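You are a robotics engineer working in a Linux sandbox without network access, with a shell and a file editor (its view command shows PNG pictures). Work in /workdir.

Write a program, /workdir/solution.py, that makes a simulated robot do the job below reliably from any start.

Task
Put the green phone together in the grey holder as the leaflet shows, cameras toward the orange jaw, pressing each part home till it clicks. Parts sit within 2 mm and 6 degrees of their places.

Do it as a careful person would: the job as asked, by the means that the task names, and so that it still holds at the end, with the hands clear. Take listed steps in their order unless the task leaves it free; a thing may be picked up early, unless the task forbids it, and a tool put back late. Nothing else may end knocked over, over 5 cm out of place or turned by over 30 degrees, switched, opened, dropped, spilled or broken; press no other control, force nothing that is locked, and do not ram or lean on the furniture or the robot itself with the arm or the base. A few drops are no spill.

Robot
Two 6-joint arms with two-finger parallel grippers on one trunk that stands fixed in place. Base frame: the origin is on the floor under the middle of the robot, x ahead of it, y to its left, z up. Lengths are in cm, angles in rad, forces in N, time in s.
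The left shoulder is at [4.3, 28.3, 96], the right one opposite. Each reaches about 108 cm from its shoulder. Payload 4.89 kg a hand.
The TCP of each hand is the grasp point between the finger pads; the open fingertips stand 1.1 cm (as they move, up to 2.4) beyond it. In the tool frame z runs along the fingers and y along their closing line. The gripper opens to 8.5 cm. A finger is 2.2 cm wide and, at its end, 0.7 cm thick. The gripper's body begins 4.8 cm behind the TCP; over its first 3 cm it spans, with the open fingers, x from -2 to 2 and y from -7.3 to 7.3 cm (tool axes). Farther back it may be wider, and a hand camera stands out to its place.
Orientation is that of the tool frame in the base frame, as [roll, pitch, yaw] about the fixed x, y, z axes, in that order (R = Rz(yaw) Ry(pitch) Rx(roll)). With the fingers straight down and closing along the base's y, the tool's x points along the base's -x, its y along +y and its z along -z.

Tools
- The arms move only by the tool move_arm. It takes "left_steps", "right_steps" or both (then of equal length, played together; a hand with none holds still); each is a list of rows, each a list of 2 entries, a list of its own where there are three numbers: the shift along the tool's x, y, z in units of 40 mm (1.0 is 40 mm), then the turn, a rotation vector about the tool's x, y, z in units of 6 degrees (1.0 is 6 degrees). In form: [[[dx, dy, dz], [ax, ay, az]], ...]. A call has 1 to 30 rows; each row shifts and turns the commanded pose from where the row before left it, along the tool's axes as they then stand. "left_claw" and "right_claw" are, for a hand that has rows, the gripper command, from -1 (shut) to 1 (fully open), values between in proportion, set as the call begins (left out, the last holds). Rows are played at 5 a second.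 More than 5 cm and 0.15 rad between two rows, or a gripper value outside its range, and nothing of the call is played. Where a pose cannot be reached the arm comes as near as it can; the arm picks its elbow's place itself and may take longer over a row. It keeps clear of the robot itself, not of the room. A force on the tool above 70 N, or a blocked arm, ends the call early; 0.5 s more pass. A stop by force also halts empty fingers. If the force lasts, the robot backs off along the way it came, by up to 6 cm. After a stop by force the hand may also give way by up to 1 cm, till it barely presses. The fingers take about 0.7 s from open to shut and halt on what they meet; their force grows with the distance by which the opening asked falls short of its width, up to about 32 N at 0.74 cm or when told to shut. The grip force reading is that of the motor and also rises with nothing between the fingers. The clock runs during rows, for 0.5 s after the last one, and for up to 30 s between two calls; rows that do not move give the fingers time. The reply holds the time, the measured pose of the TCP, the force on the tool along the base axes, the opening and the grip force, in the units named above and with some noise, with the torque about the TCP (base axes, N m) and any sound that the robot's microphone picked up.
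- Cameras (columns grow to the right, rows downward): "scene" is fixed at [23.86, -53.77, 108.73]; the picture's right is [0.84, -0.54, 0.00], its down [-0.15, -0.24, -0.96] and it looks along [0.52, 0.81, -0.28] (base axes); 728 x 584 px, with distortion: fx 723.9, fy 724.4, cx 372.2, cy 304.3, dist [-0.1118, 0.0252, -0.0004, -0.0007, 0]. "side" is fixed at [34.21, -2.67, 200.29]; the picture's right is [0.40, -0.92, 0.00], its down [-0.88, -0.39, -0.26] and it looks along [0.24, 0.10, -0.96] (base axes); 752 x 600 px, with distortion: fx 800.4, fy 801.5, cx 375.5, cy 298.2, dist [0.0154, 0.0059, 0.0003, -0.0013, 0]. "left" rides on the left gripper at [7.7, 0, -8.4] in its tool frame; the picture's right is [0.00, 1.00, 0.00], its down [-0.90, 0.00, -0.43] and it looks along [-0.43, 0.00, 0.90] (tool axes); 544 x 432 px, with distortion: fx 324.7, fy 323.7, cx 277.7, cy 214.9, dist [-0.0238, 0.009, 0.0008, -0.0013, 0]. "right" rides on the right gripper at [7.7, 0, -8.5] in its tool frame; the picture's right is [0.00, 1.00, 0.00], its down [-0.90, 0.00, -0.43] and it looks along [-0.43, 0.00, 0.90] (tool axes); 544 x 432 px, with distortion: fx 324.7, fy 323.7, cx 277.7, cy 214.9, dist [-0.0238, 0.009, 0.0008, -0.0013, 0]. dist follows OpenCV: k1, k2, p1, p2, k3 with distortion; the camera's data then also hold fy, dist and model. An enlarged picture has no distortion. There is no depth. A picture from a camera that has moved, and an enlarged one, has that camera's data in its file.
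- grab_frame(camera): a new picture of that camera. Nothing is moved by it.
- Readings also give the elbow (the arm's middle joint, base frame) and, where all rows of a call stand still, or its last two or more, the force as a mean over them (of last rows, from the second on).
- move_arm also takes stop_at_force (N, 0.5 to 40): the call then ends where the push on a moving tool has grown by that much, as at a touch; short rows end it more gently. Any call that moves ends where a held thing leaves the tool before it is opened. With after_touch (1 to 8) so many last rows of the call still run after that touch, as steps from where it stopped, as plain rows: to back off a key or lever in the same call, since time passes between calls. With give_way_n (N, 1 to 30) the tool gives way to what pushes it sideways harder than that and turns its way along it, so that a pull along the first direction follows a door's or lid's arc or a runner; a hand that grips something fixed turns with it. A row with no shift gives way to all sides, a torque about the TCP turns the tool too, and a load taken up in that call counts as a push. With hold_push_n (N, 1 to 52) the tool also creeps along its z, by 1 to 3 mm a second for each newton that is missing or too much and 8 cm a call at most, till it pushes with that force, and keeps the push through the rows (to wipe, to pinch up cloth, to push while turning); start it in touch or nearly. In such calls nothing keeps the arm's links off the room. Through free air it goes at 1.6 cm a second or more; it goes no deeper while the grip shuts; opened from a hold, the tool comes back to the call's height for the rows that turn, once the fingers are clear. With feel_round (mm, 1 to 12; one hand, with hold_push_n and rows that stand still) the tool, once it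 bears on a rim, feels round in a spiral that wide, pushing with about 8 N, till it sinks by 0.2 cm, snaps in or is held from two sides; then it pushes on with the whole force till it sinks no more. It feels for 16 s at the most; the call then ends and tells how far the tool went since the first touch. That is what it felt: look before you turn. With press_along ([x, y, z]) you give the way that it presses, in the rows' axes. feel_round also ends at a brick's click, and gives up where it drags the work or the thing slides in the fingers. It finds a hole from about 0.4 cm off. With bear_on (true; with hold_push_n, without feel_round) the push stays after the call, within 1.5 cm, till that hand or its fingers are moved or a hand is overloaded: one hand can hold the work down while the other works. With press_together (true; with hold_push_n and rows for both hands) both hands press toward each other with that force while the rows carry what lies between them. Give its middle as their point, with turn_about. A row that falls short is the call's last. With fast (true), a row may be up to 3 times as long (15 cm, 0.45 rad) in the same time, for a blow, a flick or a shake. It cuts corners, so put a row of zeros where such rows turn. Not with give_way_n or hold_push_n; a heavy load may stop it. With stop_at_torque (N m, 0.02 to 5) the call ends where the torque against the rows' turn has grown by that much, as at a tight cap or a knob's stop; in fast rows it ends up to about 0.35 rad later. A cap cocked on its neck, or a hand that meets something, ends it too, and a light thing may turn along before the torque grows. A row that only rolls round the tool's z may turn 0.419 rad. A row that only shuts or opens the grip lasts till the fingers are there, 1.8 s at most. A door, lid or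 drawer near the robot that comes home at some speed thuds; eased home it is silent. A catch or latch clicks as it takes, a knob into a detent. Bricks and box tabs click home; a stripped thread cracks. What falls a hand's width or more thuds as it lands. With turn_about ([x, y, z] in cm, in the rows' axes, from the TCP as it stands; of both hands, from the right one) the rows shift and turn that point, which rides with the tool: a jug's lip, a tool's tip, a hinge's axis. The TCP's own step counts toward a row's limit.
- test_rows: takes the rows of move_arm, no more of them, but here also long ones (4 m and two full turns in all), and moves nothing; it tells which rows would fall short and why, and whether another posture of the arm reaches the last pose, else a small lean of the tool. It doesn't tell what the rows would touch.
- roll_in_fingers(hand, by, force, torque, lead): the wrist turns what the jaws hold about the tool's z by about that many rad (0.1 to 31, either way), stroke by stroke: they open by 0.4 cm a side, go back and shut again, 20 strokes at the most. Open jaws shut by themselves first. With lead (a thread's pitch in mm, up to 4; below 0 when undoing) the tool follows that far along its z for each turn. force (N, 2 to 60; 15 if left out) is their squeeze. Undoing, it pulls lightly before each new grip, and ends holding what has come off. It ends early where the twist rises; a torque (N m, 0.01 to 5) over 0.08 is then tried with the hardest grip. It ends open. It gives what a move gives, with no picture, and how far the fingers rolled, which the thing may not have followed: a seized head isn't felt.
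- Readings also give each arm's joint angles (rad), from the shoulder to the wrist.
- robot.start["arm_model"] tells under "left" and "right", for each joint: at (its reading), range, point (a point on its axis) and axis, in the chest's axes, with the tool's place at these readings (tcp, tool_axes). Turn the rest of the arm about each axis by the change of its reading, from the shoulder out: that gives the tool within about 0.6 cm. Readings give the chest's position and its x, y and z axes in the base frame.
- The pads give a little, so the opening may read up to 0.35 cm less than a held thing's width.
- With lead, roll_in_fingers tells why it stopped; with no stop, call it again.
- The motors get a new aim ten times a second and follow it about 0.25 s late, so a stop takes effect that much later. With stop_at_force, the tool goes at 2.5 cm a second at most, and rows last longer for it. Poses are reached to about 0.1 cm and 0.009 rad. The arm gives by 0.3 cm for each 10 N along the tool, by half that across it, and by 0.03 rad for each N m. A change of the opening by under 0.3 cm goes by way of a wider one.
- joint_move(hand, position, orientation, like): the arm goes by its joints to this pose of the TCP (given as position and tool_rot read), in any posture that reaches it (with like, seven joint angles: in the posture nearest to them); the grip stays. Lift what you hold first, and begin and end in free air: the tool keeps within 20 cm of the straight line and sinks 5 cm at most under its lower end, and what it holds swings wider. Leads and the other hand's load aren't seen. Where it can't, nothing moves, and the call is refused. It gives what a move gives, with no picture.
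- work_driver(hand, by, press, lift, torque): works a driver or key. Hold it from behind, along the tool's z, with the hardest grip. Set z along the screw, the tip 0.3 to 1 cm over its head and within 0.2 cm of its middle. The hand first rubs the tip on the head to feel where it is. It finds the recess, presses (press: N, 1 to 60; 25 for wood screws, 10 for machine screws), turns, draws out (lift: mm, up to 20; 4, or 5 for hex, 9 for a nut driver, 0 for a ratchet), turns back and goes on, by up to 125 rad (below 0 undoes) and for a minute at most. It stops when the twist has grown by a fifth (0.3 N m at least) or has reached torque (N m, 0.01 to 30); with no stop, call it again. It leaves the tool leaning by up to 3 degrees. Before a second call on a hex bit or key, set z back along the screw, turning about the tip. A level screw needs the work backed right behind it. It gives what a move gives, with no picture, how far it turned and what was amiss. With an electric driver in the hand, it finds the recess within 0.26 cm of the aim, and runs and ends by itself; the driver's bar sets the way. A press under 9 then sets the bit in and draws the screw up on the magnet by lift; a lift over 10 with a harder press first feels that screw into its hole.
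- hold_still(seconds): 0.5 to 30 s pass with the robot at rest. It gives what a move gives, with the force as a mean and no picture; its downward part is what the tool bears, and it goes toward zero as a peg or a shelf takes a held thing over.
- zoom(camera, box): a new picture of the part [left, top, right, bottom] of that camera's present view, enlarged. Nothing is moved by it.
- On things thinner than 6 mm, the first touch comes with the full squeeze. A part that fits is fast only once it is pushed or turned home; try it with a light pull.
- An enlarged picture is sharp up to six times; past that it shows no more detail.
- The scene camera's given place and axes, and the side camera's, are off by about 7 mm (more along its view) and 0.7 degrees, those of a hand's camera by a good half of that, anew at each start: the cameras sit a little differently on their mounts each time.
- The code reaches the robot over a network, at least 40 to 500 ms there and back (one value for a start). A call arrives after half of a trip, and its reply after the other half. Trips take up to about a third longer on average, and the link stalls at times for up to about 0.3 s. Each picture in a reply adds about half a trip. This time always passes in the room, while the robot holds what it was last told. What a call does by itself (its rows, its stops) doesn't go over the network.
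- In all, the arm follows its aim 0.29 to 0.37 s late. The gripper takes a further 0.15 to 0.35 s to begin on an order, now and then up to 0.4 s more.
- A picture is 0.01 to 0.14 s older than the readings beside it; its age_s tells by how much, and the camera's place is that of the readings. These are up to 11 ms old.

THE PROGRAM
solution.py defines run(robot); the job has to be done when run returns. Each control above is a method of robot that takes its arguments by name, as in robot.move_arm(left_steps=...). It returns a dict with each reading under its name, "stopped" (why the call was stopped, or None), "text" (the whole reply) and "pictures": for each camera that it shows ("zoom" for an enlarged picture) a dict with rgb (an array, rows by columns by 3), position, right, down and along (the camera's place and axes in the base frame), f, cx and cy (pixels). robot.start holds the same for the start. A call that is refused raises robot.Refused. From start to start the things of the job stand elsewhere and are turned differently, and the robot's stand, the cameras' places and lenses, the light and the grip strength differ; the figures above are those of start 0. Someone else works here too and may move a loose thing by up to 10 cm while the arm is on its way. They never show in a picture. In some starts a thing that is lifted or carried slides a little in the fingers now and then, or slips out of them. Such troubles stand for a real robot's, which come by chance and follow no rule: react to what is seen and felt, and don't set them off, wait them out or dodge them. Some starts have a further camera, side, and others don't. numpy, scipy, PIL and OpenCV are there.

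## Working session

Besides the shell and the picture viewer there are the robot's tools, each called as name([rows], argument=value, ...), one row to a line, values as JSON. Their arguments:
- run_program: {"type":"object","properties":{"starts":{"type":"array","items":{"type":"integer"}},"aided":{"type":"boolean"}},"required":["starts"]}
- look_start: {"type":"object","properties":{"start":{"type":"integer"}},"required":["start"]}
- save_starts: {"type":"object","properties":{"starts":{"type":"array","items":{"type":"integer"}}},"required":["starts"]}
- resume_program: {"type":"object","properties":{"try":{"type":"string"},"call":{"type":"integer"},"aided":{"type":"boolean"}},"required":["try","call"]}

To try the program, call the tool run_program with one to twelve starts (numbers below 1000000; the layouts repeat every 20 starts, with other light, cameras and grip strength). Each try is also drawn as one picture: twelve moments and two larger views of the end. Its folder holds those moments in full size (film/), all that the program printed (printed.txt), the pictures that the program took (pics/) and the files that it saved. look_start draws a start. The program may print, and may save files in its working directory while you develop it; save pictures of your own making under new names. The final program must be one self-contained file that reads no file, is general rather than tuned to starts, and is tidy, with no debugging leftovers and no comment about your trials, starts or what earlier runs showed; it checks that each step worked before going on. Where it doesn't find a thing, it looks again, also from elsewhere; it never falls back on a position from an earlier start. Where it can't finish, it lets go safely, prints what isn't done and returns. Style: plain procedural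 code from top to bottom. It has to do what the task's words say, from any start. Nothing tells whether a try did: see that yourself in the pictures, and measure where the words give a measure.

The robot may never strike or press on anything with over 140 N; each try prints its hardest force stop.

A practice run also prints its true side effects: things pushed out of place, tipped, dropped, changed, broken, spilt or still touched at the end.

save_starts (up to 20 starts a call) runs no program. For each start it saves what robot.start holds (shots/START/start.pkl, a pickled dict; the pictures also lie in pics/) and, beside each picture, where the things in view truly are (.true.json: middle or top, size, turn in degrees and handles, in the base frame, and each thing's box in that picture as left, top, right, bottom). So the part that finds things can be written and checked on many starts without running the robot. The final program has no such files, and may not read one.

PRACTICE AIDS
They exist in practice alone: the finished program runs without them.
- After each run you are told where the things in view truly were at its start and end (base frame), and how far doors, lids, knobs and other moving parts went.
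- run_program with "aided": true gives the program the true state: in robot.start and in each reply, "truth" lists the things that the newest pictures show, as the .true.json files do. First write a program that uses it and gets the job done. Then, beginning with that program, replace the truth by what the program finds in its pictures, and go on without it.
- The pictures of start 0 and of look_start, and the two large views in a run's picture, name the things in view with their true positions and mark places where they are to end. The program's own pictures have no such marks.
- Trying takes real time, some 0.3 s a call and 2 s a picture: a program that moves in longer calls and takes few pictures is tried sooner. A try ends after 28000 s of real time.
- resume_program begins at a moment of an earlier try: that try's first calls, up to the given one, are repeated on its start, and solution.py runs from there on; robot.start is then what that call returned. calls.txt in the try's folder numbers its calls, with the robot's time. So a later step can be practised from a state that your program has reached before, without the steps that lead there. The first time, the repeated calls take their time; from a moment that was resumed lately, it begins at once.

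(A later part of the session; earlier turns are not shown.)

run_program(starts=[60,61,62,63,64,65,66,67,68,69,70,71])

```text
start 60: the program ran to its end; ended at 1003 s after 759 calls; force stops 0; side effects: none; picture: runs/025_start60/film.png
truly, at the start (base frame, cm): bare phone frame middle [70.7, 23.8, 75.5], turned -90.0 degrees; main board middle [62.4, 1.2, 75.4], turned -95.0 degrees; main camera middle [73.4, 1.1, 75.5], turned -95.0 degrees; earpiece middle [67.4, -9.1, 75.4], turned -95.0 degrees; wide camera middle [67.8, -3.7, 75.5], turned -95.0 degrees; usb board middle [72.6, -9.5, 75.4], turned -95.0 degrees; vibration motor middle [73.0, -4.1, 75.4], turned -95.0 degrees; loudspeaker middle [68.2, 1.5, 75.5], turned -95.0 degrees; slim battery middle [78.1, 32.2, 75.4], turned -90.0 degrees; board cover middle [61.8, -6.8, 75.3], turned -95.0 degrees; port cover middle [56.9, -2.8, 75.3], turned -95.0 degrees; green back shell middle [56.2, 32.0, 74.6], turned 174.0 degrees; small parts mat middle [65.2, -3.5, 74.6], turned -95.0 degrees; large parts mat middle [70.7, 28.0, 74.6], turned -90.0 degrees
truly, at the end (base frame, cm): bare phone frame middle [70.0, 10.0, 76.3], turned -90.0 degrees; main board middle [73.8, 9.1, 76.5], turned -90.0 degrees; main camera middle [75.4, 11.8, 76.6], turned -90.0 degrees; earpiece middle [75.8, 9.9, 76.6], turned -90.0 degrees; wide camera middle [73.8, 11.8, 76.6], turned -90.0 degrees; usb board middle [64.4, 11.1, 76.5], turned -90.0 degrees; vibration motor middle [65.6, 11.6, 76.6], turned -90.0 degrees; loudspeaker middle [65.0, 8.4, 76.6], turned -90.0 degrees; slim battery middle [69.3, 10.0, 76.6], turned -90.0 degrees; board cover middle [73.8, 9.1, 76.8], turned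 -90.0 degrees; port cover middle [64.4, 11.1, 76.8], turned -89.0 degrees; green back shell middle [70.0, 10.0, 76.8], turned -90.0 degrees; large parts mat middle [70.7, 28.0, 74.6], turned -90.0 degrees; red tape gun middle [72.4, 50.4, 76.9], turned 10.0 degrees; brown return carton right bottom flap middle [61.3, 70.0, 74.4], turned to -0.0 degrees (shut 90.0, open 0.0); brown return carton back bottom flap middle [60.9, 73.0, 75.1], turned to 0.0 degrees (shut 90.0, open 0.0)
truly, parts that move: brown return carton right bottom flap turns from 90 (shut) to 0 (open) degrees: -0 at the start, -0 to -0 on the way, -0 at the end; brown return carton back bottom flap turns from 90 (shut) to 0 (open) degrees: 0 at the start, 0 to 0 on the way, 0 at the end; brown return carton right top flap turns from 90 (shut) to 0 (open) degrees: -0 at the start, -0 to -0 on the way, -0 at the end; brown return carton right wall turns from 90 (shut) to 0 (open) degrees: 2 at the start, 2 to 2 on the way, 2 at the end
The phone is together.
calls 595 pictures 164 real 1289

start 61: the program ran to its end; ended at 842 s after 536 calls; force stops 0; side effects: none; picture: runs/025_start61/film.png
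truly, at the start (base frame, cm): bare phone frame middle [68.1, 12.0, 75.5], turned -90.0 degrees; main board middle [62.9, -13.8, 75.4], turned -92.0 degrees; main camera middle [73.9, -13.4, 75.5], turned -92.0 degrees; earpiece middle [68.3, -23.8, 75.4], turned -92.0 degrees; wide camera middle [68.5, -18.4, 75.5], turned -92.0 degrees; usb board middle [73.5, -24.0, 75.4], turned -92.0 degrees; vibration motor middle [73.7, -18.6, 75.4], turned -92.0 degrees; loudspeaker middle [68.7, -13.2, 75.5], turned -92.0 degrees; slim battery middle [75.4, 20.5, 75.4], turned -90.0 degrees; board cover middle [62.6, -21.8, 75.3], turned -92.0 degrees; port cover middle [57.6, -18.0, 75.3], turned -92.0 degrees; green back shell middle [62.4, 20.4, 75.0], turned -90.0 degrees; small parts mat middle [65.9, -18.3, 74.6], turned -92.0 degrees; large parts mat middle [68.1, 16.2, 74.6], turned -90.0 degrees; green phone leaflet middle [90.8, 4.2, 88.5], turned -86.0 degrees
truly, at the end (base frame, cm): bare phone frame middle [70.0, 0.0, 76.3], turned -90.0 degrees; main board middle [73.8, -0.9, 76.5], turned -90.0 degrees; main camera middle [75.4, 1.8, 76.6], turned -90.0 degrees; earpiece middle [75.8, -0.1, 76.6], turned -90.0 degrees; wide camera middle [73.8, 1.8, 76.6], turned -90.0 degrees; usb board middle [64.4, 1.1, 76.5], turned -90.0 degrees; vibration motor middle [65.6, 1.6, 76.6], turned -90.0 degrees; loudspeaker middle [64.9, -1.6, 76.6], turned -90.0 degrees; slim battery middle [69.3, 0.0, 76.6], turned -90.0 degrees; board cover middle [73.8, -0.9, 76.8], turned -91.0 degrees; port cover middle [64.4, 1.1, 76.8], turned -90.0 degrees; green back shell middle [70.0, 0.0, 76.8], turned -90.0 degrees; red tape gun middle [72.4, 40.4, 76.9], turned 10.0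 degrees; brown return carton right bottom flap middle [61.3, 60.0, 74.4], turned to -0.0 degrees (shut 90.0, open 0.0); brown return carton back bottom flap middle [60.9, 63.0, 75.1], turned to 0.0 degrees (shut 90.0, open 0.0); small parts mat middle [65.9, -18.3, 74.6], turned -92.0 degrees
truly, parts that move: light switch rocker turns from -7 (shut) to 7 (open) degrees: 7 at the start, 7 to 7 on the way, 7 at the end; brown return carton right bottom flap turns from 90 (shut) to 0 (open) degrees: -0 at the start, -0 to -0 on the way, -0 at the end; brown return carton back bottom flap turns from 90 (shut) to 0 (open) degrees: 0 at the start, 0 to 0 on the way, 0 at the end
The phone is together.
calls 399 pictures 137 real 1068

start 62: the program ran to its end; ended at 866 s after 620 calls; force stops 0; side effects: none; picture: runs/025_start62/film.png
truly, at the start (base frame, cm): bare phone frame middle [77.2, 19.6, 75.5], turned -102.0 degrees; main board middle [74.6, -4.6, 75.4], turned -94.0 degrees; main camera middle [85.6, -4.5, 75.5], turned -94.0 degrees; earpiece middle [79.6, -14.7, 75.4], turned -94.0 degrees; wide camera middle [80.0, -9.4, 75.5], turned -94.0 degrees; usb board middle [84.8, -15.1, 75.4], turned -94.0 degrees; vibration motor middle [85.2, -9.7, 75.4], turned -94.0 degrees; loudspeaker middle [80.4, -4.2, 75.5], turned -94.0 degrees; slim battery middle [86.2, 26.3, 75.4], turned -102.0 degrees; board cover middle [74.0, -12.5, 75.3], turned -94.0 degrees; port cover middle [69.1, -8.6, 75.3], turned -94.0 degrees; green back shell middle [73.5, 29.0, 75.0], turned -102.0 degrees; large parts mat middle [78.1, 23.7, 74.6], turned -102.0 degrees; red tape gun middle [82.4, 45.4, 76.9], turned 10.0 degrees; small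 parts mat middle [77.4, -9.2, 74.6], turned -94.0 degrees; brown return carton right bottom flap middle [71.3, 65.0, 74.4], turned to -0.0 degrees (shut 90.0, open 0.0)
truly, at the end (base frame, cm): bare phone frame middle [80.0, 5.0, 76.3], turned -90.0 degrees; main board middle [83.8, 4.1, 76.5], turned -90.0 degrees; main camera middle [85.4, 6.8, 76.6], turned -90.0 degrees; earpiece middle [85.8, 4.9, 76.6], turned -90.0 degrees; wide camera middle [83.8, 6.8, 76.6], turned -90.0 degrees; usb board middle [74.4, 6.1, 76.5], turned -90.0 degrees; vibration motor middle [75.6, 6.6, 76.6], turned -90.0 degrees; loudspeaker middle [75.0, 3.4, 76.6], turned -90.0 degrees; slim battery middle [79.3, 5.0, 76.6], turned -90.0 degrees; board cover middle [83.8, 4.1, 76.8], turned -90.0 degrees; port cover middle [74.4, 6.1, 76.8], turned -89.0 degrees; green back shell middle [80.0, 5.0, 76.8], turned -90.0 degrees; large parts mat middle [78.1, 23.7, 74.6], turned -102.0 degrees; brown return carton right bottom flap middle [71.3, 65.0, 74.4], turned to -0.0 degrees (shut 90.0, open 0.0); red tape gun middle [82.4, 45.4, 76.9], turned 10.0 degrees; brown return carton back bottom flap middle [70.9, 68.0, 75.1], turned to 0.0 degrees (shut 90.0, open 0.0)
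truly, parts that move: brown return carton right bottom flap turns from 90 (shut) to 0 (open) degrees: -0 at the start, -0 to -0 on the way, -0 at the end; brown return carton right wall turns from 90 (shut) to 0 (open) degrees: 2 at the start, 2 to 2 on the way, 2 at the end; light switch rocker turns from -7 (shut) to 7 (open) degrees: 7 at the start, 7 to 7 on the way, 7 at the end; brown return carton back bottom flap turns from 90 (shut) to 0 (open) degrees: 0 at the start, 0 to 0 on the way, 0 at the end; brown return carton right top flap turns from 90 (shut) to 0 (open) degrees: -0 at the start, -0 to -0 on the way, -0 at the end
The phone is together.
calls 480 pictures 140 real 1095

start 63: the program ran to its end; ended at 885 s after 541 calls; force stops 0; side effects: none; picture: runs/025_start63/film.png
truly, at the start (base frame, cm): bare phone frame middle [80.7, 11.0, 75.5], turned -87.0 degrees; main board middle [79.0, -11.0, 75.4], turned -95.0 degrees; main camera middle [90.0, -11.2, 75.5], turned -95.0 degrees; earpiece middle [83.9, -21.3, 75.4], turned -95.0 degrees; wide camera middle [84.4, -15.9, 75.5], turned -95.0 degrees; usb board middle [89.0, -21.7, 75.4], turned -95.0 degrees; vibration motor middle [89.5, -16.4, 75.4], turned -95.0 degrees; loudspeaker middle [84.8, -10.7, 75.5], turned -95.0 degrees; slim battery middle [87.7, 19.7, 75.4], turned -87.0 degrees; board cover middle [78.2, -18.9, 75.3], turned -95.0 degrees; port cover middle [73.4, -14.9, 75.3], turned -95.0 degrees; green back shell middle [74.7, 19.1, 75.0], turned -87.0 degrees; small parts mat middle [81.8, -15.7, 74.6], turned -95.0 degrees; large parts mat middle [80.5, 15.2, 74.6], turned -87.0 degrees
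truly, at the end (base frame, cm): bare phone frame middle [80.0, 0.0, 76.3], turned -90.0 degrees; main board middle [83.8, -0.9, 76.5], turned -89.0 degrees; main camera middle [85.4, 1.8, 76.6], turned -91.0 degrees; earpiece middle [85.8, -0.1, 76.6], turned -89.0 degrees; wide camera middle [83.8, 1.8, 76.6], turned -90.0 degrees; usb board middle [74.4, 1.1, 76.5], turned -90.0 degrees; vibration motor middle [75.6, 1.6, 76.6], turned -90.0 degrees; loudspeaker middle [74.9, -1.6, 76.6], turned -90.0 degrees; slim battery middle [79.3, 0.0, 76.6], turned -90.0 degrees; board cover middle [83.8, -0.9, 76.8], turned -91.0 degrees; port cover middle [74.4, 1.1, 76.8], turned -91.0 degrees; green back shell middle [80.0, 0.0, 76.8], turned -90.0 degrees; brown return carton right bottom flap middle [71.3, 60.0, 74.4], turned to -0.0 degrees (shut 90.0, open 0.0); brown return carton back bottom flap middle [70.9, 63.0, 75.1], turned to 0.0 degrees (shut 90.0, open 0.0); red tape gun middle [82.4, 40.4, 76.9], turned 10.0 degrees; brown return carton right wall middle [79.0, 60.0, 74.4], turned to 2.0 degrees (shut 90.0, open 0.0)
truly, parts that move: light switch rocker turns from -7 (shut) to 7 (open) degrees: 7 at the start, 7 to 7 on the way, 7 at the end; brown return carton right bottom flap turns from 90 (shut) to 0 (open) degrees: -0 at the start, -0 to -0 on the way, -0 at the end; brown return carton back bottom flap turns from 90 (shut) to 0 (open) degrees: 0 at the start, 0 to 0 on the way, 0 at the end; brown return carton right wall turns from 90 (shut) to 0 (open) degrees: 2 at the start, 2 to 2 on the way, 2 at the end; brown return carton right top flap turns from 90 (shut) to 0 (open) degrees: -0 at the start, -0 to -0 on the way, -0 at the end
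The phone is together.
calls 400 pictures 141 real 1126

start 64: the program ran to its end; ended at 752 s after 524 calls; force stops 0; side effects: none; picture: runs/025_start64/film.png
truly, at the start (base frame, cm): bare phone frame middle [70.5, 6.8, 75.5], turned -90.0 degrees; main board middle [66.6, -17.3, 75.4], turned -101.0 degrees; main camera middle [77.5, -18.6, 75.5], turned -101.0 degrees; earpiece middle [70.4, -28.1, 75.4], turned -101.0 degrees; wide camera middle [71.5, -22.8, 75.5], turned -101.0 degrees; usb board middle [75.5, -29.0, 75.4], turned -101.0 degrees; vibration motor middle [76.6, -23.7, 75.4], turned -101.0 degrees; loudspeaker middle [72.4, -17.7, 75.5], turned -101.0 degrees; slim battery middle [77.9, 15.2, 75.4], turned -90.0 degrees; board cover middle [65.1, -25.2, 75.3], turned -101.0 degrees; port cover middle [60.7, -20.7, 75.3], turned -101.0 degrees; green back shell middle [57.1, 10.9, 74.7], turned -158.0 degrees; large parts mat middle [70.5, 11.0, 74.6], turned -90.0 degrees; red tape gun middle [72.4, 35.4, 76.9], turned 10.0 degrees; green phone leaflet middle [91.9, -5.0, 88.5], turned -90.0 degrees; small parts mat middle [68.9, -22.3, 74.6], turned -101.0 degrees
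truly, at the end (base frame, cm): bare phone frame middle [70.0, -5.0, 76.3], turned -90.0 degrees; main board middle [73.8, -5.9, 76.5], turned -90.0 degrees; main camera middle [75.4, -3.2, 76.6], turned -89.0 degrees; earpiece middle [75.8, -5.1, 76.6], turned -91.0 degrees; wide camera middle [73.8, -3.2, 76.6], turned -91.0 degrees; usb board middle [64.4, -3.9, 76.5], turned -90.0 degrees; vibration motor middle [65.6, -3.4, 76.6], turned -90.0 degrees; loudspeaker middle [64.9, -6.6, 76.6], turned -90.0 degrees; slim battery middle [69.3, -5.0, 76.6], turned -90.0 degrees; board cover middle [73.8, -5.9, 76.8], turned -90.0 degrees; port cover middle [64.4, -3.9, 76.8], turned -91.0 degrees; green back shell middle [70.0, -5.0, 76.8], turned -90.0 degrees; brown return carton right bottom flap middle [61.3, 55.0, 74.4], turned to -0.0 degrees (shut 90.0, open 0.0); brown return carton back bottom flap middle [60.9, 58.0, 75.1], turned to 0.0 degrees (shut 90.0, open 0.0); red tape gun middle [72.4, 35.4, 76.9], turned 10.0 degrees; brown return carton right wall middle [69.0, 55.0, 74.4], turned to 2.0 degrees (shut 90.0, open 0.0)
truly, parts that move: light switch rocker turns from -7 (shut) to 7 (open) degrees: 7 at the start, 7 to 7 on the way, 7 at the end; brown return carton right bottom flap turns from 90 (shut) to 0 (open) degrees: -0 at the start, -0 to -0 on the way, -0 at the end; brown return carton back bottom flap turns from 90 (shut) to 0 (open) degrees: 0 at the start, 0 to 0 on the way, 0 at the end; brown return carton right wall turns from 90 (shut) to 0 (open) degrees: 2 at the start, 2 to 2 on the way, 2 at the end
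The phone is together.
calls 385 pictures 139 real 995

start 65: the program ran to its end; ended at 865 s after 588 calls; force stops 0; side effects: none; picture: runs/025_start65/film.png
truly, at the start (base frame, cm): bare phone frame middle [84.3, 5.4, 75.5], turned -93.0 degrees; main board middle [82.1, -16.1, 75.4], turned -97.0 degrees; main camera middle [93.1, -16.6, 75.5], turned -97.0 degrees; earpiece middle [86.7, -26.5, 75.4], turned -97.0 degrees; wide camera middle [87.3, -21.1, 75.5], turned -97.0 degrees; usb board middle [91.9, -27.1, 75.4], turned -97.0 degrees; vibration motor middle [92.5, -21.7, 75.4], turned -97.0 degrees; loudspeaker middle [87.9, -16.0, 75.5], turned -97.0 degrees; slim battery middle [92.1, 13.5, 75.4], turned -93.0 degrees; board cover middle [81.2, -24.0, 75.3], turned -97.0 degrees; port cover middle [76.4, -19.9, 75.3], turned -97.0 degrees; green back shell middle [76.1, 19.8, 74.6], turned -81.0 degrees; small parts mat middle [84.8, -20.8, 74.6], turned -97.0 degrees; large parts mat middle [84.5, 9.6, 74.6], turned -93.0 degrees
truly, at the end (base frame, cm): bare phone frame middle [85.0, -5.0, 76.3], turned -90.0 degrees; main board middle [88.8, -5.9, 76.5], turned -90.0 degrees; main camera middle [90.4, -3.2, 76.6], turned -90.0 degrees; earpiece middle [90.8, -5.1, 76.6], turned -90.0 degrees; wide camera middle [88.8, -3.2, 76.6], turned -89.0 degrees; usb board middle [79.4, -3.9, 76.5], turned -90.0 degrees; vibration motor middle [80.6, -3.4, 76.6], turned -90.0 degrees; loudspeaker middle [79.9, -6.6, 76.6], turned -90.0 degrees; slim battery middle [84.3, -5.0, 76.6], turned -90.0 degrees; board cover middle [88.8, -5.9, 76.8], turned -89.0 degrees; port cover middle [79.4, -3.9, 76.8], turned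 -87.0 degrees; green back shell middle [85.0, -5.0, 76.8], turned -90.0 degrees; brown return carton right bottom flap middle [76.3, 55.0, 74.4], turned to -0.0 degrees (shut 90.0, open 0.0); brown return carton back bottom flap middle [75.9, 58.0, 75.1], turned to 0.0 degrees (shut 90.0, open 0.0); brown return carton right wall middle [84.0, 55.0, 74.4], turned to 2.0 degrees (shut 90.0, open 0.0); brown return carton back wall middle [84.0, 58.0, 75.1], turned to 178.0 degrees (shut 90.0, open 0.0)
truly, parts that move: light switch rocker turns from -7 (shut) to 7 (open) degrees: 7 at the start, 7 to 7 on the way, 7 at the end; brown return carton right bottom flap turns from 90 (shut) to 0 (open) degrees: -0 at the start, -0 to -0 on the way, -0 at the end; brown return carton back bottom flap turns from 90 (shut) to 0 (open) degrees: 0 at the start, 0 to 0 on the way, 0 at the end; brown return carton right wall turns from 90 (shut) to 0 (open) degrees: 2 at the start, 2 to 2 on the way, 2 at the end; brown return carton back wall turns from 90 (shut) to 0 (open) degrees: 178 at the start, 178 to 178 on the way, 178 at the end
The phone is together.
calls 443 pictures 145 real 1101

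start 66: the program ran to its end; ended at 965 s after 646 calls; force stops 0; side effects: none; picture: runs/025_start66/film.png
truly, at the start (base frame, cm): bare phone frame middle [79.7, 9.0, 75.5], turned -88.0 degrees; main board middle [75.7, -11.7, 75.4], turned -77.0 degrees; main camera middle [86.2, -8.5, 75.5], turned -77.0 degrees; earpiece middle [83.5, -20.0, 75.4], turned -77.0 degrees; wide camera middle [82.3, -14.7, 75.5], turned -77.0 degrees; usb board middle [88.6, -18.9, 75.4], turned -77.0 degrees; vibration motor middle [87.4, -13.6, 75.4], turned -77.0 degrees; loudspeaker middle [81.2, -9.7, 75.5], turned -77.0 degrees; slim battery middle [86.8, 17.7, 75.4], turned -88.0 degrees; board cover middle [77.5, -19.5, 75.3], turned -77.0 degrees; port cover middle [71.6, -17.2, 75.3], turned -77.0 degrees; green back shell middle [65.4, 10.1, 74.6], turned -177.0 degrees; large parts mat middle [79.6, 13.2, 74.6], turned -88.0 degrees; small parts mat middle [79.8, -15.3, 74.6], turned -77.0 degrees
truly, at the end (base frame, cm): bare phone frame middle [80.0, 0.0, 76.3], turned -90.0 degrees; main board middle [83.8, -0.9, 76.5], turned -89.0 degrees; main camera middle [85.4, 1.8, 76.6], turned -91.0 degrees; earpiece middle [85.8, -0.1, 76.6], turned -91.0 degrees; wide camera middle [83.8, 1.8, 76.6], turned -91.0 degrees; usb board middle [74.4, 1.1, 76.5], turned -91.0 degrees; vibration motor middle [75.6, 1.6, 76.6], turned -90.0 degrees; loudspeaker middle [74.9, -1.6, 76.6], turned -90.0 degrees; slim battery middle [79.3, 0.0, 76.6], turned -90.0 degrees; board cover middle [83.8, -0.9, 76.8], turned -90.0 degrees; port cover middle [74.4, 1.1, 76.8], turned -92.0 degrees; green back shell middle [80.0, 0.0, 76.8],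 turned -90.0 degrees; brown return carton right bottom flap middle [71.3, 60.0, 74.4], turned to -0.0 degrees (shut 90.0, open 0.0); brown return carton back bottom flap middle [70.9, 63.0, 75.1], turned to 0.0 degrees (shut 90.0, open 0.0); red tape gun middle [82.4, 40.4, 76.9], turned 10.0 degrees; brown return carton right wall middle [79.0, 60.0, 74.4], turned to 2.0 degrees (shut 90.0, open 0.0)
truly, parts that move: light switch rocker turns from -7 (shut) to 7 (open) degrees: 7 at the start, 7 to 7 on the way, 7 at the end; brown return carton right bottom flap turns from 90 (shut) to 0 (open) degrees: -0 at the start, -0 to -0 on the way, -0 at the end; brown return carton back bottom flap turns from 90 (shut) to 0 (open) degrees: 0 at the start, 0 to 0 on the way, 0 at the end; brown return carton right wall turns from 90 (shut) to 0 (open) degrees: 2 at the start, 2 to 2 on the way, 2 at the end
The phone is together.
calls 498 pictures 148 real 1196

start 67: the program ran to its end; ended at 854 s after 540 calls; force stops 0; side effects: none; picture: runs/025_start67/film.png
truly, at the start (base frame, cm): bare phone frame middle [80.5, 11.8, 75.5], turned -90.0 degrees; main board middle [74.7, -9.5, 75.4], turned -86.0 degrees; main camera middle [85.6, -8.0, 75.5], turned -86.0 degrees; earpiece middle [81.1, -18.9, 75.4], turned -86.0 degrees; wide camera middle [80.8, -13.5, 75.5], turned -86.0 degrees; usb board middle [86.3, -18.5, 75.4], turned -86.0 degrees; vibration motor middle [86.0, -13.2, 75.4], turned -86.0 degrees; loudspeaker middle [80.5, -8.3, 75.5], turned -86.0 degrees; slim battery middle [87.9, 20.2, 75.4], turned -90.0 degrees; board cover middle [75.2, -17.4, 75.3], turned -86.0 degrees; port cover middle [69.8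, -14.2, 75.3], turned -86.0 degrees; green back shell middle [67.0, 12.1, 74.6], turned -175.0 degrees; large parts mat middle [80.5, 16.0, 74.6], turned -90.0 degrees; small parts mat middle [78.2, -13.6, 74.6], turned -86.0 degrees
truly, at the end (base frame, cm): bare phone frame middle [80.0, 0.0, 76.3], turned -90.0 degrees; main board middle [83.8, -0.9, 76.5], turned -90.0 degrees; main camera middle [85.4, 1.8, 76.6], turned -91.0 degrees; earpiece middle [85.8, -0.1, 76.6], turned -90.0 degrees; wide camera middle [83.8, 1.8, 76.6], turned -90.0 degrees; usb board middle [74.4, 1.1, 76.5], turned -90.0 degrees; vibration motor middle [75.6, 1.6, 76.6], turned -89.0 degrees; loudspeaker middle [74.9, -1.6, 76.6], turned -90.0 degrees; slim battery middle [79.3, 0.0, 76.6], turned -90.0 degrees; board cover middle [83.8, -0.9, 76.8], turned -91.0 degrees; port cover middle [74.4, 1.1, 76.8], turned -91.0 degrees; green back shell middle [80.0, 0.0, 76.8], turned -90.0 degrees; brown return carton right bottom flap middle [71.3, 60.0, 74.4], turned to -0.0 degrees (shut 90.0, open 0.0); brown return carton back bottom flap middle [70.9, 63.0, 75.1], turned to 0.0 degrees (shut 90.0, open 0.0); red tape gun middle [82.4, 40.4, 76.9], turned 10.0 degrees; brown return carton right wall middle [79.0, 60.0, 74.4], turned to 2.0 degrees (shut 90.0, open 0.0)
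truly, parts that move: light switch rocker turns from -7 (shut) to 7 (open) degrees: 7 at the start, 7 to 7 on the way, 7 at the end; brown return carton right bottom flap turns from 90 (shut) to 0 (open) degrees: -0 at the start, -0 to -0 on the way, -0 at the end; brown return carton back bottom flap turns from 90 (shut) to 0 (open) degrees: 0 at the start, 0 to 0 on the way, 0 at the end; brown return carton right wall turns from 90 (shut) to 0 (open) degrees: 2 at the start, 2 to 2 on the way, 2 at the end; brown return carton right top flap turns from 90 (shut) to 0 (open) degrees: -0 at the start, -0 to -0 on the way, -0 at the end
The phone is together.
calls 402 pictures 138 real 1052

start 68: the program ran to its end; ended at 1003 s after 528 calls; force stops 0; side effects: none; picture: runs/025_start68/film.png
truly, at the start (base frame, cm): bare phone frame middle [77.8, 17.5, 75.5], turned -84.0 degrees; main board middle [75.4, -8.5, 75.4], turned -92.0 degrees; main camera middle [86.4, -8.0, 75.5], turned -92.0 degrees; earpiece middle [80.9, -18.4, 75.4], turned -92.0 degrees; wide camera middle [81.0, -13.1, 75.5], turned -92.0 degrees; usb board middle [86.1, -18.6, 75.4], turned -92.0 degrees; vibration motor middle [86.2, -13.2, 75.4], turned -92.0 degrees; loudspeaker middle [81.2, -7.9, 75.5], turned -92.0 degrees; slim battery middle [84.4, 26.6, 75.4], turned -84.0 degrees; board cover middle [75.1, -16.5, 75.3], turned -92.0 degrees; port cover middle [70.0, -12.7, 75.3], turned -92.0 degrees; green back shell middle [71.4, 25.3, 75.0], turned -84.0 degrees; small parts mat middle [78.4, -13.0, 74.6], turned -92.0 degrees; large parts mat middle [77.4, 21.7, 74.6], turned -84.0 degrees
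truly, at the end (base frame, cm): bare phone frame middle [80.0, 5.0, 76.3], turned -90.0 degrees; main board middle [83.8, 4.1, 76.5], turned -90.0 degrees; main camera middle [85.4, 6.8, 76.6], turned -90.0 degrees; earpiece middle [85.8, 4.9, 76.6], turned -89.0 degrees; wide camera middle [83.8, 6.8, 76.6], turned -90.0 degrees; usb board middle [74.4, 6.1, 76.5], turned -90.0 degrees; vibration motor middle [75.6, 6.6, 76.6], turned -90.0 degrees; loudspeaker middle [74.9, 3.4, 76.6], turned -89.0 degrees; slim battery middle [79.3, 5.0, 76.6], turned -90.0 degrees; board cover middle [83.8, 4.1, 76.8], turned -90.0 degrees; port cover middle [74.4, 6.1, 76.8], turned -91.0 degrees; green back shell middle [80.0, 5.0, 76.8], turned -90.0 degrees; large parts mat middle [77.4, 21.7, 74.6], turned -84.0 degrees; red tape gun middle [82.4, 45.4, 76.9], turned 10.0 degrees; brown return carton right bottom flap middle [71.3, 65.0, 74.4], turned to -0.0 degrees (shut 90.0, open 0.0); brown return carton back bottom flap middle [70.9, 68.0, 75.1], turned to 0.0 degrees (shut 90.0, open 0.0)
truly, parts that move: light switch rocker turns from -7 (shut) to 7 (open) degrees: 7 at the start, 7 to 7 on the way, 7 at the end; brown return carton right bottom flap turns from 90 (shut) to 0 (open) degrees: -0 at the start, -0 to -0 on the way, -0 at the end; brown return carton back bottom flap turns from 90 (shut) to 0 (open) degrees: 0 at the start, 0 to 0 on the way, 0 at the end; brown return carton right top flap turns from 90 (shut) to 0 (open) degrees: -0 at the start, -0 to -0 on the way, -0 at the end; brown return carton right wall turns from 90 (shut) to 0 (open) degrees: 2 at the start, 2 to 2 on the way, 2 at the end
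The phone is together.
calls 394 pictures 134 real 1200

start 69: the program ran to its end; ended at 1001 s after 692 calls; force stops 0; side effects: none; picture: runs/025_start69/film.png
truly, at the start (base frame, cm): bare phone frame middle [75.7, 27.6, 75.5], turned -86.0 degrees; main board middle [71.2, 5.8, 75.4], turned -95.0 degrees; main camera middle [82.2, 5.6, 75.5], turned -95.0 degrees; earpiece middle [76.1, -4.5, 75.4], turned -95.0 degrees; wide camera middle [76.6, 0.9, 75.5], turned -95.0 degrees; usb board middle [81.3, -5.0, 75.4], turned -95.0 degrees; vibration motor middle [81.8, 0.4, 75.4], turned -95.0 degrees; loudspeaker middle [77.1, 6.1, 75.5], turned -95.0 degrees; slim battery middle [82.5, 36.5, 75.4], turned -86.0 degrees; board cover middle [70.5, -2.2, 75.3], turned -95.0 degrees; port cover middle [65.6, 1.9, 75.3], turned -95.0 degrees; green back shell middle [69.5, 35.6, 75.0], turned -86.0 degrees; large parts mat middle [75.4, 31.8, 74.6], turned -86.0 degrees; red tape gun middle [77.4, 55.4, 76.9], turned 10.0 degrees; small parts mat middle [74.0, 1.1, 74.6], turned -95.0 degrees
truly, at the end (base frame, cm): bare phone frame middle [75.0, 15.0, 76.3], turned -90.0 degrees; main board middle [78.8, 14.1, 76.5], turned -90.0 degrees; main camera middle [80.4, 16.8, 76.6], turned -90.0 degrees; earpiece middle [80.8, 14.9, 76.6], turned -90.0 degrees; wide camera middle [78.8, 16.8, 76.6], turned -90.0 degrees; usb board middle [69.4, 16.1, 76.5], turned -90.0 degrees; vibration motor middle [70.6, 16.6, 76.6], turned -90.0 degrees; loudspeaker middle [70.0, 13.4, 76.6], turned -90.0 degrees; slim battery middle [74.3, 15.0, 76.6], turned -90.0 degrees; board cover middle [78.8, 14.1, 76.8], turned -90.0 degrees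; port cover middle [69.4, 16.1, 76.8], turned -91.0 degrees; green back shell middle [75.0, 15.0, 76.8], turned -90.0 degrees; large parts mat middle [75.4, 31.8, 74.6], turned -86.0 degrees; red tape gun middle [77.4, 55.4, 76.9], turned 10.0 degrees
truly, parts that move: light switch rocker turns from -7 (shut) to 7 (open) degrees: 7 at the start, 7 to 7 on the way, 7 at the end; brown return carton right top flap turns from 90 (shut) to 0 (open) degrees: -0 at the start, -0 to -0 on the way, -0 at the end; brown return carton right wall turns from 90 (shut) to 0 (open) degrees: 2 at the start, 2 to 2 on the way, 2 at the end
The phone is together.
calls 542 pictures 150 real 1215

start 70: the program ran to its end; ended at 855 s after 615 calls; force stops 0; side effects: none; picture: runs/025_start70/film.png
truly, at the start (base frame, cm): bare phone frame middle [72.4, 22.2, 75.5], turned -92.0 degrees; main board middle [68.7, -3.7, 75.4], turned -94.0 degrees; main camera middle [79.7, -3.7, 75.5], turned -94.0 degrees; earpiece middle [73.8, -13.9, 75.4], turned -94.0 degrees; wide camera middle [74.2, -8.5, 75.5], turned -94.0 degrees; usb board middle [78.9, -14.3, 75.4], turned -94.0 degrees; vibration motor middle [79.3, -8.9, 75.4], turned -94.0 degrees; loudspeaker middle [74.5, -3.4, 75.5], turned -94.0 degrees; slim battery middle [80.0, 30.4, 75.4], turned -92.0 degrees; board cover middle [68.1, -11.7, 75.3], turned -94.0 degrees; port cover middle [63.2, -7.7, 75.3], turned -94.0 degrees; green back shell middle [67.0, 30.8, 75.0], turned -92.0 degrees; large parts mat middle [72.5, 26.4, 74.6], turned -92.0 degrees; small parts mat middle [71.6, -8.3, 74.6], turned -94.0 degrees
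truly, at the end (base frame, cm): bare phone frame middle [75.0, 10.0, 76.3], turned -90.0 degrees; main board middle [78.8, 9.1, 76.5], turned -90.0 degrees; main camera middle [80.4, 11.8, 76.6], turned -90.0 degrees; earpiece middle [80.8, 9.9, 76.6], turned -90.0 degrees; wide camera middle [78.8, 11.8, 76.6], turned -90.0 degrees; usb board middle [69.4, 11.1, 76.5], turned -90.0 degrees; vibration motor middle [70.6, 11.6, 76.6], turned -90.0 degrees; loudspeaker middle [69.9, 8.4, 76.6], turned -90.0 degrees; slim battery middle [74.3, 10.0, 76.6], turned -90.0 degrees; board cover middle [78.8, 9.1, 76.8], turned -90.0 degrees; port cover middle [69.4, 11.1, 76.8], turned -90.0 degrees; green back shell middle [75.0, 10.0, 76.8], turned -90.0 degrees; large parts mat middle [72.5, 26.4, 74.6], turned -92.0 degrees; red tape gun middle [77.4, 50.4, 76.9], turned 10.0 degrees; brown return carton right bottom flap middle [66.3, 70.0, 74.4], turned to -0.0 degrees (shut 90.0, open 0.0); brown return carton back bottom flap middle [65.9, 73.0, 75.1], turned to 0.0 degrees (shut 90.0, open 0.0)
truly, parts that move: light switch rocker turns from -7 (shut) to 7 (open) degrees: 7 at the start, 7 to 7 on the way, 7 at the end; brown return carton right bottom flap turns from 90 (shut) to 0 (open) degrees: -0 at the start, -0 to -0 on the way, -0 at the end; brown return carton back bottom flap turns from 90 (shut) to 0 (open) degrees: 0 at the start, 0 to 0 on the way, 0 at the end; brown return carton right top flap turns from 90 (shut) to 0 (open) degrees: -0 at the start, -0 to -0 on the way, -0 at the end; brown return carton right wall turns from 90 (shut) to 0 (open) degrees: 2 at the start, 2 to 2 on the way, 2 at the end
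The phone is together.
calls 470 pictures 145 real 1119

start 71: the program ran to its end; ended at 879 s after 593 calls; force stops 0; side effects: none; picture: runs/025_start71/film.png
truly, at the start (base frame, cm): bare phone frame middle [75.4, 27.6, 75.5], turned -77.0 degrees; main board middle [73.1, 1.9, 75.4], turned -84.0 degrees; main camera middle [84.0, 3.8, 75.5], turned -84.0 degrees; earpiece middle [79.9, -7.2, 75.4], turned -84.0 degrees; wide camera middle [79.3, -1.9, 75.5], turned -84.0 degrees; usb board middle [85.1, -6.7, 75.4], turned -84.0 degrees; vibration motor middle [84.5, -1.3, 75.4], turned -84.0 degrees; loudspeaker middle [78.8, 3.3, 75.5], turned -84.0 degrees; slim battery middle [80.8, 37.4, 75.4], turned -77.0 degrees; board cover middle [74.0, -6.1, 75.3], turned -84.0 degrees; port cover middle [68.4, -3.0, 75.3], turned -84.0 degrees; green back shell middle [68.1, 34.6, 75.0], turned -77.0 degrees; small parts mat middle [76.8, -2.1, 74.6], turned -84.0 degrees; large parts mat middle [74.5, 31.7, 74.6], turned -77.0 degrees
truly, at the end (base frame, cm): bare phone frame middle [75.0, 15.0, 76.3], turned -90.0 degrees; main board middle [78.8, 14.1, 76.5], turned -90.0 degrees; main camera middle [80.4, 16.8, 76.6], turned -90.0 degrees; earpiece middle [80.8, 14.9, 76.6], turned -90.0 degrees; wide camera middle [78.8, 16.8, 76.6], turned -90.0 degrees; usb board middle [69.4, 16.1, 76.5], turned -90.0 degrees; vibration motor middle [70.6, 16.6, 76.6], turned -90.0 degrees; loudspeaker middle [70.0, 13.4, 76.6], turned -90.0 degrees; slim battery middle [74.3, 15.0, 76.6], turned -90.0 degrees; board cover middle [78.8, 14.1, 76.8], turned -90.0 degrees; port cover middle [69.4, 16.1, 76.8], turned -90.0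 degrees; green back shell middle [75.0, 15.0, 76.8], turned -90.0 degrees; large parts mat middle [74.5, 31.7, 74.6], turned -77.0 degrees; red tape gun middle [77.4, 55.4, 76.9], turned 10.0 degrees
truly, parts that move: light switch rocker turns from -7 (shut) to 7 (open) degrees: 7 at the start, 7 to 7 on the way, 7 at the end; brown return carton right top flap turns from 90 (shut) to 0 (open) degrees: -0 at the start, -0 to -0 on the way, -0 at the end; brown return carton right wall turns from 90 (shut) to 0 (open) degrees: 2 at the start, 2 to 2 on the way, 2 at the end
The phone is together.
calls 453 pictures 140 real 1114
```

```bash
cd /workdir; python3 summ.py 025 | cut -c1-600
```

```text
025_start60 The phone is together. calls 595 pictures 164 real 1289  
  earpiece  s78 M99 r:c100 h82 t(3,-6,39) h100 t(-8,-3,41) h100 t(-4,10,38) h99 t(7,-2,40) M67 [-13,3,20 0,9,0] l:c64 DOWN(-14,-26,17) h51 SLID12(6,14,-6 p-3) t(3,-6,30) h54 SLID46(17,-1,-22 p-10) t(8,-14,33) h56 SLID54(18,-1,-22 p-10) t(-9,-4,29) h55 SLID13(19,1,-24 p-10) t(5,-2,33) M89 [15,-42,23 0,-5,-1] l:c96 DOWN(1,18,28) h80 SLID80(-1,15,0 p-0) t(2,0,13) M90 [1,1,15 0,-1,0] P3! M78 [1,-3,0 0,-2,0]  
  back shel s34 M90 l:c74 DOWN(2,16,70) M90 l:c86 DOWN(-7,1,64) M91 l:c85 DOWN(-2,24,67) M91 l:c88 h88 t(0,-4,6) M93 [8,-1,2 -0,0,0] P3! M92 [5,-2,-12 -0,-0,0]
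025_start61 The phone is together. calls 399 pictures 137 real 1068 
025_start62 The phone is together. calls 480 pictures 140 real 1095 
025_start63 The phone is together. calls 400 pictures 141 real 1126  
  frame     s79 M97 l:c94 h87 t(2,2,25) M91 [-4,1,14 -0,0,-0] P3 P6 P10! M92 [-3,-3,2 -0,0,0] CALl86 CALr88  
  main boar s63 M85 r:c93 h91 t(5,0,54) h25 SLID35(16,0,-30 p-12) LOST1(380,1047,231) M87 r:c88 h91 t(4,1,60) M83 [0,1,12 0,-0,1] P3! M89 [2,-3,-1 -0,-0,1] 
025_start64 The phone is together. calls 385 pictures 139 real 995  
  back shel s36 M92 l:c87 DOWN(1,7,55) M92 l:c93 h93 t(5,1,-1) M88 [2,1,-8 0,-0,0]
025_start65 The phone is together. calls 443 pictures 145 real 1101  
  back shel s50 M90 l:c91 DOWN(-6,3,63) M92 l:c91 DOWN(2,-1,63) M92 l:c92 DOWN(6,17,67) M92 l:c92 h90 t(2,-3,0) M95 [10,0,-14 -0,-0,-0]
025_start66 The phone is together. calls 498 pictures 148 real 1196 
025_start67 The phone is together. calls 402 pictures 138 real 1052 
025_start68 The phone is together. calls 394 pictures 134 real 1200  
  frame     P3 P6 P10 P14  
  main boar P3 P6 P10 P14  
  main came P3 P6 P10 P14 
025_start69 The phone is together. calls 542 pictures 150 real 1215 
025_start70 The phone is together. calls 470 pictures 145 real 1119 
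025_start71 The phone is together. calls 453 pictures 140 real 1114 
```

```bash
cd /workdir; grep -n -i "pop" runs/025_*/moves.txt | cut -c1-260; n=$(grep -n -i "pop" runs/025_start68/moves.txt | head -1 | cut -d: -f1); sed -n "$((n-22)),$((n+12))p" runs/025_start68/moves.txt | cut -c1-230
```

```text
runs/025_start68/moves.txt:187:186 r t 367.4 n 2 at [85.02  6.8  79.18] miss [-0.01  0.02  0.09] rot [ 3. -3.  1.] F [-0.6, 1.8, 1.5] w 1.81 0.1 q4 0.42 heard: pop
    # scout r main camera q 0.71 [86.35 -7.98 75.22] [0. 0. 0.] views [53] 
168 r t 335.9 n 10 at [88.51 -4.86 81.15] miss [-0.05  0.12 -0.12] rot [ 6. -2.  1.] F [0.47, 0.16, 0.04] w 2.49 0.1 q4 0.41 
170 r t 338.7 n 4 at [ 88.71 -11.05  81.26] miss [ 0.15 -0.07 -0.01] rot [ 6. -2.  1.] F [0.05, -0.45, -0.12] w 2.49 0.0 q4 0.62 
    # measure r main camera q 0.99 [ 0.02  0.   -0.07] [ 0.5 -0.1 -1.7] views [54, 55] 
    # lies r main camera q 0.00 [  0.98 -14.81  -1.19] [ 0.5 -0.1 -1.6] views [] 
172 r t 342.8 n 4 at [86.2  -7.97 79.47] miss [ 0.08  0.02 -0.05] rot [ 0. -2.  1.] F [0.31, 0.16, 0.07] w 2.31 0.0 q4 0.88 
    # check r main camera q 1.00 [-0.01 -0.04  0.02] [-0.1 -0.2  0. ] views [56] 
174 r t 345.0 n 1 at [86.07 -7.98 78.67] miss [-0.05  0.01  0.05] rot [-2. -2.  1.] F [0.4, 0.4, 0.6] w 2.31 0.2 q4 0.89 
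175 r t 347.8 n 8 at [86.07 -7.99 77.5 ] miss [-0.05  0.   -0.02] rot [ 0. -2.  1.] F [0.5, 0.5, 1.0] w 2.31 0.2 q4 0.89 
    # down r main camera q 0.00 [-0.04  0.   -0.02] [ 0.  -0.1  0.1] views [] 
176 r t 349.6 n 1 at [86.07 -7.99 77.5 ] miss [-0.01  0.   -0.01] rot [ 0. -2.  1.] F [0.01, 0.0, -0.06] w 1.63 0.0 q4 0.89 
177 r t 351.8 n 1 at [86.07 -7.99 77.5 ] miss [-0.  0. -0.] rot [ 0. -2.  1.] F [0.05, 0.08, 0.1] w 1.59 6.9 q4 0.89 
178 r t 353.6 n 1 at [86.07 -7.99 77.5 ] miss [-0.  0. -0.] rot [ 0. -2.  1.] F [-0.17, 0.01, -0.16] w 1.59 36.3 q4 0.89 
179 r t 355.2 n 2 at [86.15 -8.01 80.1 ] miss [ 0.08 -0.02  0.05] rot [ 0. -2.  1.] F [-0.2, 0.2, -0.5] w 1.59 36.6 q4 0.88 
180 r t 357.8 n 7 at [85.02  6.87 80.05] miss [-0.11  0.04 -0.04] rot [ 1. -3.  3.] F [-0.4, 0.3, 0.0] w 1.48 36.8 q4 0.41 
    # held r main camera q 0.88 [0.08 0.02 0.01] [ 1.2 -0.8 -0. ] views [57] 
    # slid r main camera q 0.96 [-0.01  0.02  0.11] [ 1.3 -0.3  0. ] views [57] 
182 r t 360.2 n 1 at [85.05  6.88 79.43] miss [ 0.    0.07 -0.  ] rot [ 3. -5.  3.] F [0.2, 0.4, 0.0] w 1.48 37.2 q4 0.42 
183 r t 361.6 n 1 at [85.08  6.77 79.45] miss [ 0.03 -0.04  0.02] rot [ 3. -5.  2.] F [-0.6, 0.2, 0.1] w 1.48 37.0 q4 0.42 
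184 r t 363.1 n 1 at [85.07  6.79 79.43] miss [ 0.02 -0.02 -0.  ] rot [ 3. -5.  3.] F [0.0, 1.2, -0.8] w 1.48 36.7 q4 0.42 
185 r t 365.1 n 7 at [85.03  6.78 79.21] miss [-0.02 -0.03  0.83] rot [ 1. -5.  3.] F [-0.2, 0.1, 1.6] w 1.48 36.7 q4 0.42 stopped in row 5 (
    # touch r main camera q 0.00 [-0.   -0.03  0.53] [ 0.1 -0.3  0.2] views [] 
186 r t 367.4 n 2 at [85.02  6.8  79.18] miss [-0.01  0.02  0.09] rot [ 3. -3.  1.] F [-0.6, 1.8, 1.5] w 1.81 0.1 q4 0.42 heard: pop
    # released r main camera q 0.00 [85.02  6.8  79.18] [179.8   6.3 180. ] views [] 
187 r t 369.0 n 2 at [85.    6.78 80.6 ] miss [-0.02 -0.01 -0.07] rot [ 3. -4.  3.] F [0.4, 0.0, -0.2] w 1.81 0.0 q4 0.41 
188 r t 371.0 n 4 at [86.61  9.86 82.09] miss [0.01 0.03 0.04] rot [-1. -2.  1.] F [0.53, -0.1, 0.17] w 2.49 0.0 q4 0.42 
190 r t 373.8 n 4 at [87.45  3.8  81.71] miss [ 0.07 -0.03 -0.12] rot [ 4. -1.  2.] F [-0.3, -0.49, -0.17] w 2.49 0.0 q4 0.41 
    # measure r main camera q 0.98 [0.02 0.01 0.12] [ 0.1 -0.4 -0.1] views [58, 59] 
    # lies r main camera q 0.00 [0.02 0.01 0.12] [ 0.1 -0.4 -0.1] views [] 
192 r t 377.1 n 4 at [85.93  6.76 81.04] miss [-0.09 -0.08 -0.03] rot [-2.  0. -1.] F [0.17, 0.06, -0.14] w 0.02 27.1 q4 0.53 
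193 r t 378.4 n 1 at [86.01  6.91 80.12] miss [-0.01  0.07  0.05] rot [-2.  0. -1.] F [-0.6, 0.7, -0.4] w 0.02 27.2 q4 0.52 
194 r t 380.9 n 12 at [86.06  6.87 79.5 ] miss [0.04 0.03 1.13] rot [-2.  0. -1.] F [-0.1, 0.1, 1.1] w 0.02 26.8 q4 0.52 heard: snap | stopped in row 7 (
    # press r main camera q 3.00 [0.06 0.04 0.04] [-0.  -0.3 -0.1] views [] 
195 r t 382.3 n 1 at [86.11  6.92 80.64] miss [ 0.05  0.05 -0.01] rot [-2.  0. -1.] F [-0.7, -0.1, 0.8] w 0.02 27.6 q4 0.51 
196 r t 384.1 n 3 at [86.54  9.87 82.2 ] miss [-0.08  0.03  0.04] rot [ 2. -2. -3.] F [0.18, 0.32, 0.53] w 2.45 0.1 q4 0.43 
```

```bash
cd /workdir; grep -n "earpiece" runs/025_start60/moves.txt | cut -c1-140 | head -60; for s in runs/025_*; do echo $s snaps $(grep -c -i "snap" $s/moves.txt) $(grep -o -i "heard[^|]*" $s/moves.txt | sort | uniq -c | tr '\n' ' ' | cut -c1-200); done
```

```text
130:    # scout r earpiece q 0.78 [67.45 -9.12 75.22] [  0.   0. -10.] views [43] 
133:    # measure r earpiece q 0.99 [0.   0.03 0.07] [-0.  -0.2  5.3] views [44, 45] 
134:    # lies r earpiece q 0.00 [ -8.31 -18.99  -1.13] [-0.  -0.2 -4.6] views [] 
136:    # check r earpiece q 1.00 [-0.03  0.01 -0.01] [ 0.  -0.1  0. ] views [46] 
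145:    # down r earpiece q 0.00 [ 0.05 -0.   -0.04] [-0.3 -0.3  0.1] views [] 
151:    # held r earpiece q 0.82 [-0.   -0.04  0.  ] [ 0.6 -0.2  0. ] views [47] 
152:    # slid r earpiece q 0.82 [-0.02 -0.04  0.03] [ 0.5 -0.2  0. ] views [47] 
161:    # touch r earpiece q 0.00 [ 0.03 -0.06  0.39] [-0.3 -0.2  0.1] views [] 
163:    # held r earpiece q 1.00 [0. 0. 0.] [ 0.7 -0.3  0. ] views [48] 
164:    # slid r earpiece q 1.00 [-0.    0.    0.01] [ 0.7 -0.5  0. ] views [48] 
174:    # touch r earpiece q 1.00 [-0.08 -0.03  0.41] [-0.3 -0.2  0.1] views [] 
176:    # held r earpiece q 1.00 [-0. -0.  0.] [ 0.6 -0.3  0. ] views [49] 
177:    # slid r earpiece q 1.00 [-0.   -0.    0.01] [ 0.7 -0.5  0. ] views [49] 
183:    # touch r earpiece q 2.00 [-0.04  0.1   0.38] [-0.3 -0.2  0.1] views [] 
185:    # held r earpiece q 0.99 [-0.  0.  0.] [ 0.6 -0.3  0. ] views [50] 
186:    # slid r earpiece q 0.99 [-0.  0.  0.] [ 0.6 -0.5  0. ] views [50] 
189:    # touch r earpiece q 3.00 [ 0.07 -0.02  0.4 ] [-0.3 -0.2  0.1] views [] 
191:    # released r earpiece q 0.00 [76.    9.88 79.06] [-179.3    0.4 -179.8] views [] 
195:    # measure r earpiece q 0.67 [-0.13  0.03  0.2 ] [0.4 9.  0.4] views [51, 52] 
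196:    # lies r earpiece q 0.00 [-0.13  0.03  0.2 ] [0.4 9.  0.4] views [] 
199:    # check l earpiece q 0.65 [-0.04 -0.02 -0.01] [-0.1 -0.4 -0. ] views [53] 
202:    # down l earpiece q 0.00 [-0.14 -0.26  0.17] [-0.1 -0.2 -0.4] views [] 
208:    # held l earpiece q 0.51 [ 0.04  0.13 -0.01] [-0.9  0.2 -0.1] views [54] 
209:    # slid l earpiece q 0.13 [ 0.06  0.14 -0.06] [-0.  -3.1 -0. ] views [54] 
218:    # touch l earpiece q 0.00 [ 0.03 -0.06  0.3 ] [-0.1 -0.2 -0.1] views [] 
220:    # held l earpiece q 0.55 [-0.  0. -0.] [-0.8  0.1 -0. ] views [55] 
221:    # slid l earpiece q 0.46 [ 0.17 -0.01 -0.22] [ -0.4 -10.1   0. ] views [55] 
231:    # touch l earpiece q 1.00 [ 0.08 -0.14  0.33] [-0.1 -0.2 -0.1] views [] 
233:    # held l earpiece q 0.57 [ 0. -0. -0.] [-0.9  0.1 -0. ] views [56] 
234:    # slid l earpiece q 0.55 [ 0.18 -0.01 -0.22] [ -0.4 -10.5   0. ] views [56] 
244:    # touch l earpiece q 2.00 [-0.09 -0.04  0.29] [-0.2 -0.2 -0.1] views [] 
246:    # held l earpiece q 0.55 [ 0.    0.02 -0.  ] [-0.8  0.1 -0. ] views [57] 
247:    # slid l earpiece q 0.14 [ 0.19  0.01 -0.24] [ -0.1 -10.2   0. ] views [57] 
250:    # touch l earpiece q 3.00 [ 0.05 -0.02  0.33] [-0.1 -0.2 -0.1] views [] 
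252:    # released l earpiece q 0.00 [75.56  9.55 79.09] [-179.6    0.4  179.6] views [] 
256:    # measure l earpiece q 0.90 [ 0.15 -0.42  0.23] [ 0.4 -4.7 -1.5] views [58, 59] 
257:    # lies l earpiece q 0.00 [ 0.15 -0.42  0.23] [ 0.4 -4.7 -1.5] views [] 
259:    # check l earpiece q 0.97 [ 0.01  0.02 -0.01] [ 0.  -0.1  0.1] views [60] 
262:    # down l earpiece q 0.00 [0.01 0.18 0.28] [-0.2  0.  -0. ] views [] 
268:    # held l earpiece q 0.81 [-0.01  0.15  0.  ] [-0.4 -0.  -0. ] views [61] 
269:    # slid l earpiece q 0.81 [-0.01  0.15  0.  ] [-0.4 -0.  -0. ] views [61] 
272:    # touch l earpiece q 0.00 [ 0.02 -0.    0.13] [-0.4 -0.1 -0. ] views [] 
274:    # released l earpiece q 0.00 [75.73  9.85 79.06] [-179.3    0.1 -180. ] views [] 
278:    # measure l earpiece q 0.91 [0.01 0.01 0.15] [ 0.2 -1.   0. ] views [62, 63] 
279:    # lies l earpiece q 0.00 [0.01 0.01 0.15] [ 0.2 -1.   0. ] views [] 
284:    # press l earpiece q 3.00 [ 0.07 -0.09  0.05] [ 0.2 -1.  -0.2] views [] 
288:    # measure l earpiece q 0.79 [-0.   -0.03 -0.15] [-0.1 -0.5  0. ] views [64, 65] 
289:    # lies l earpiece q 0.00 [ 0.01 -0.03 -0.  ] [ 0.1 -1.5  0. ] views [] 
runs/025_start60 snaps 12 12 heard: snap
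runs/025_start61 snaps 12 12 heard: snap
runs/025_start62 snaps 12 12 heard: snap
runs/025_start63 snaps 12 12 heard: snap
runs/025_start64 snaps 12 12 heard: snap
runs/025_start65 snaps 12 12 heard: snap
runs/025_start66 snaps 12 12 heard: snap
runs/025_start67 snaps 12 12 heard: snap
runs/025_start68 snaps 13 1 heard: pop 13 heard: snap
runs/025_start69 snaps 12 12 heard: snap
runs/025_start70 snaps 12 12 heard: snap
runs/025_start71 snaps 12 12 heard: snap
```

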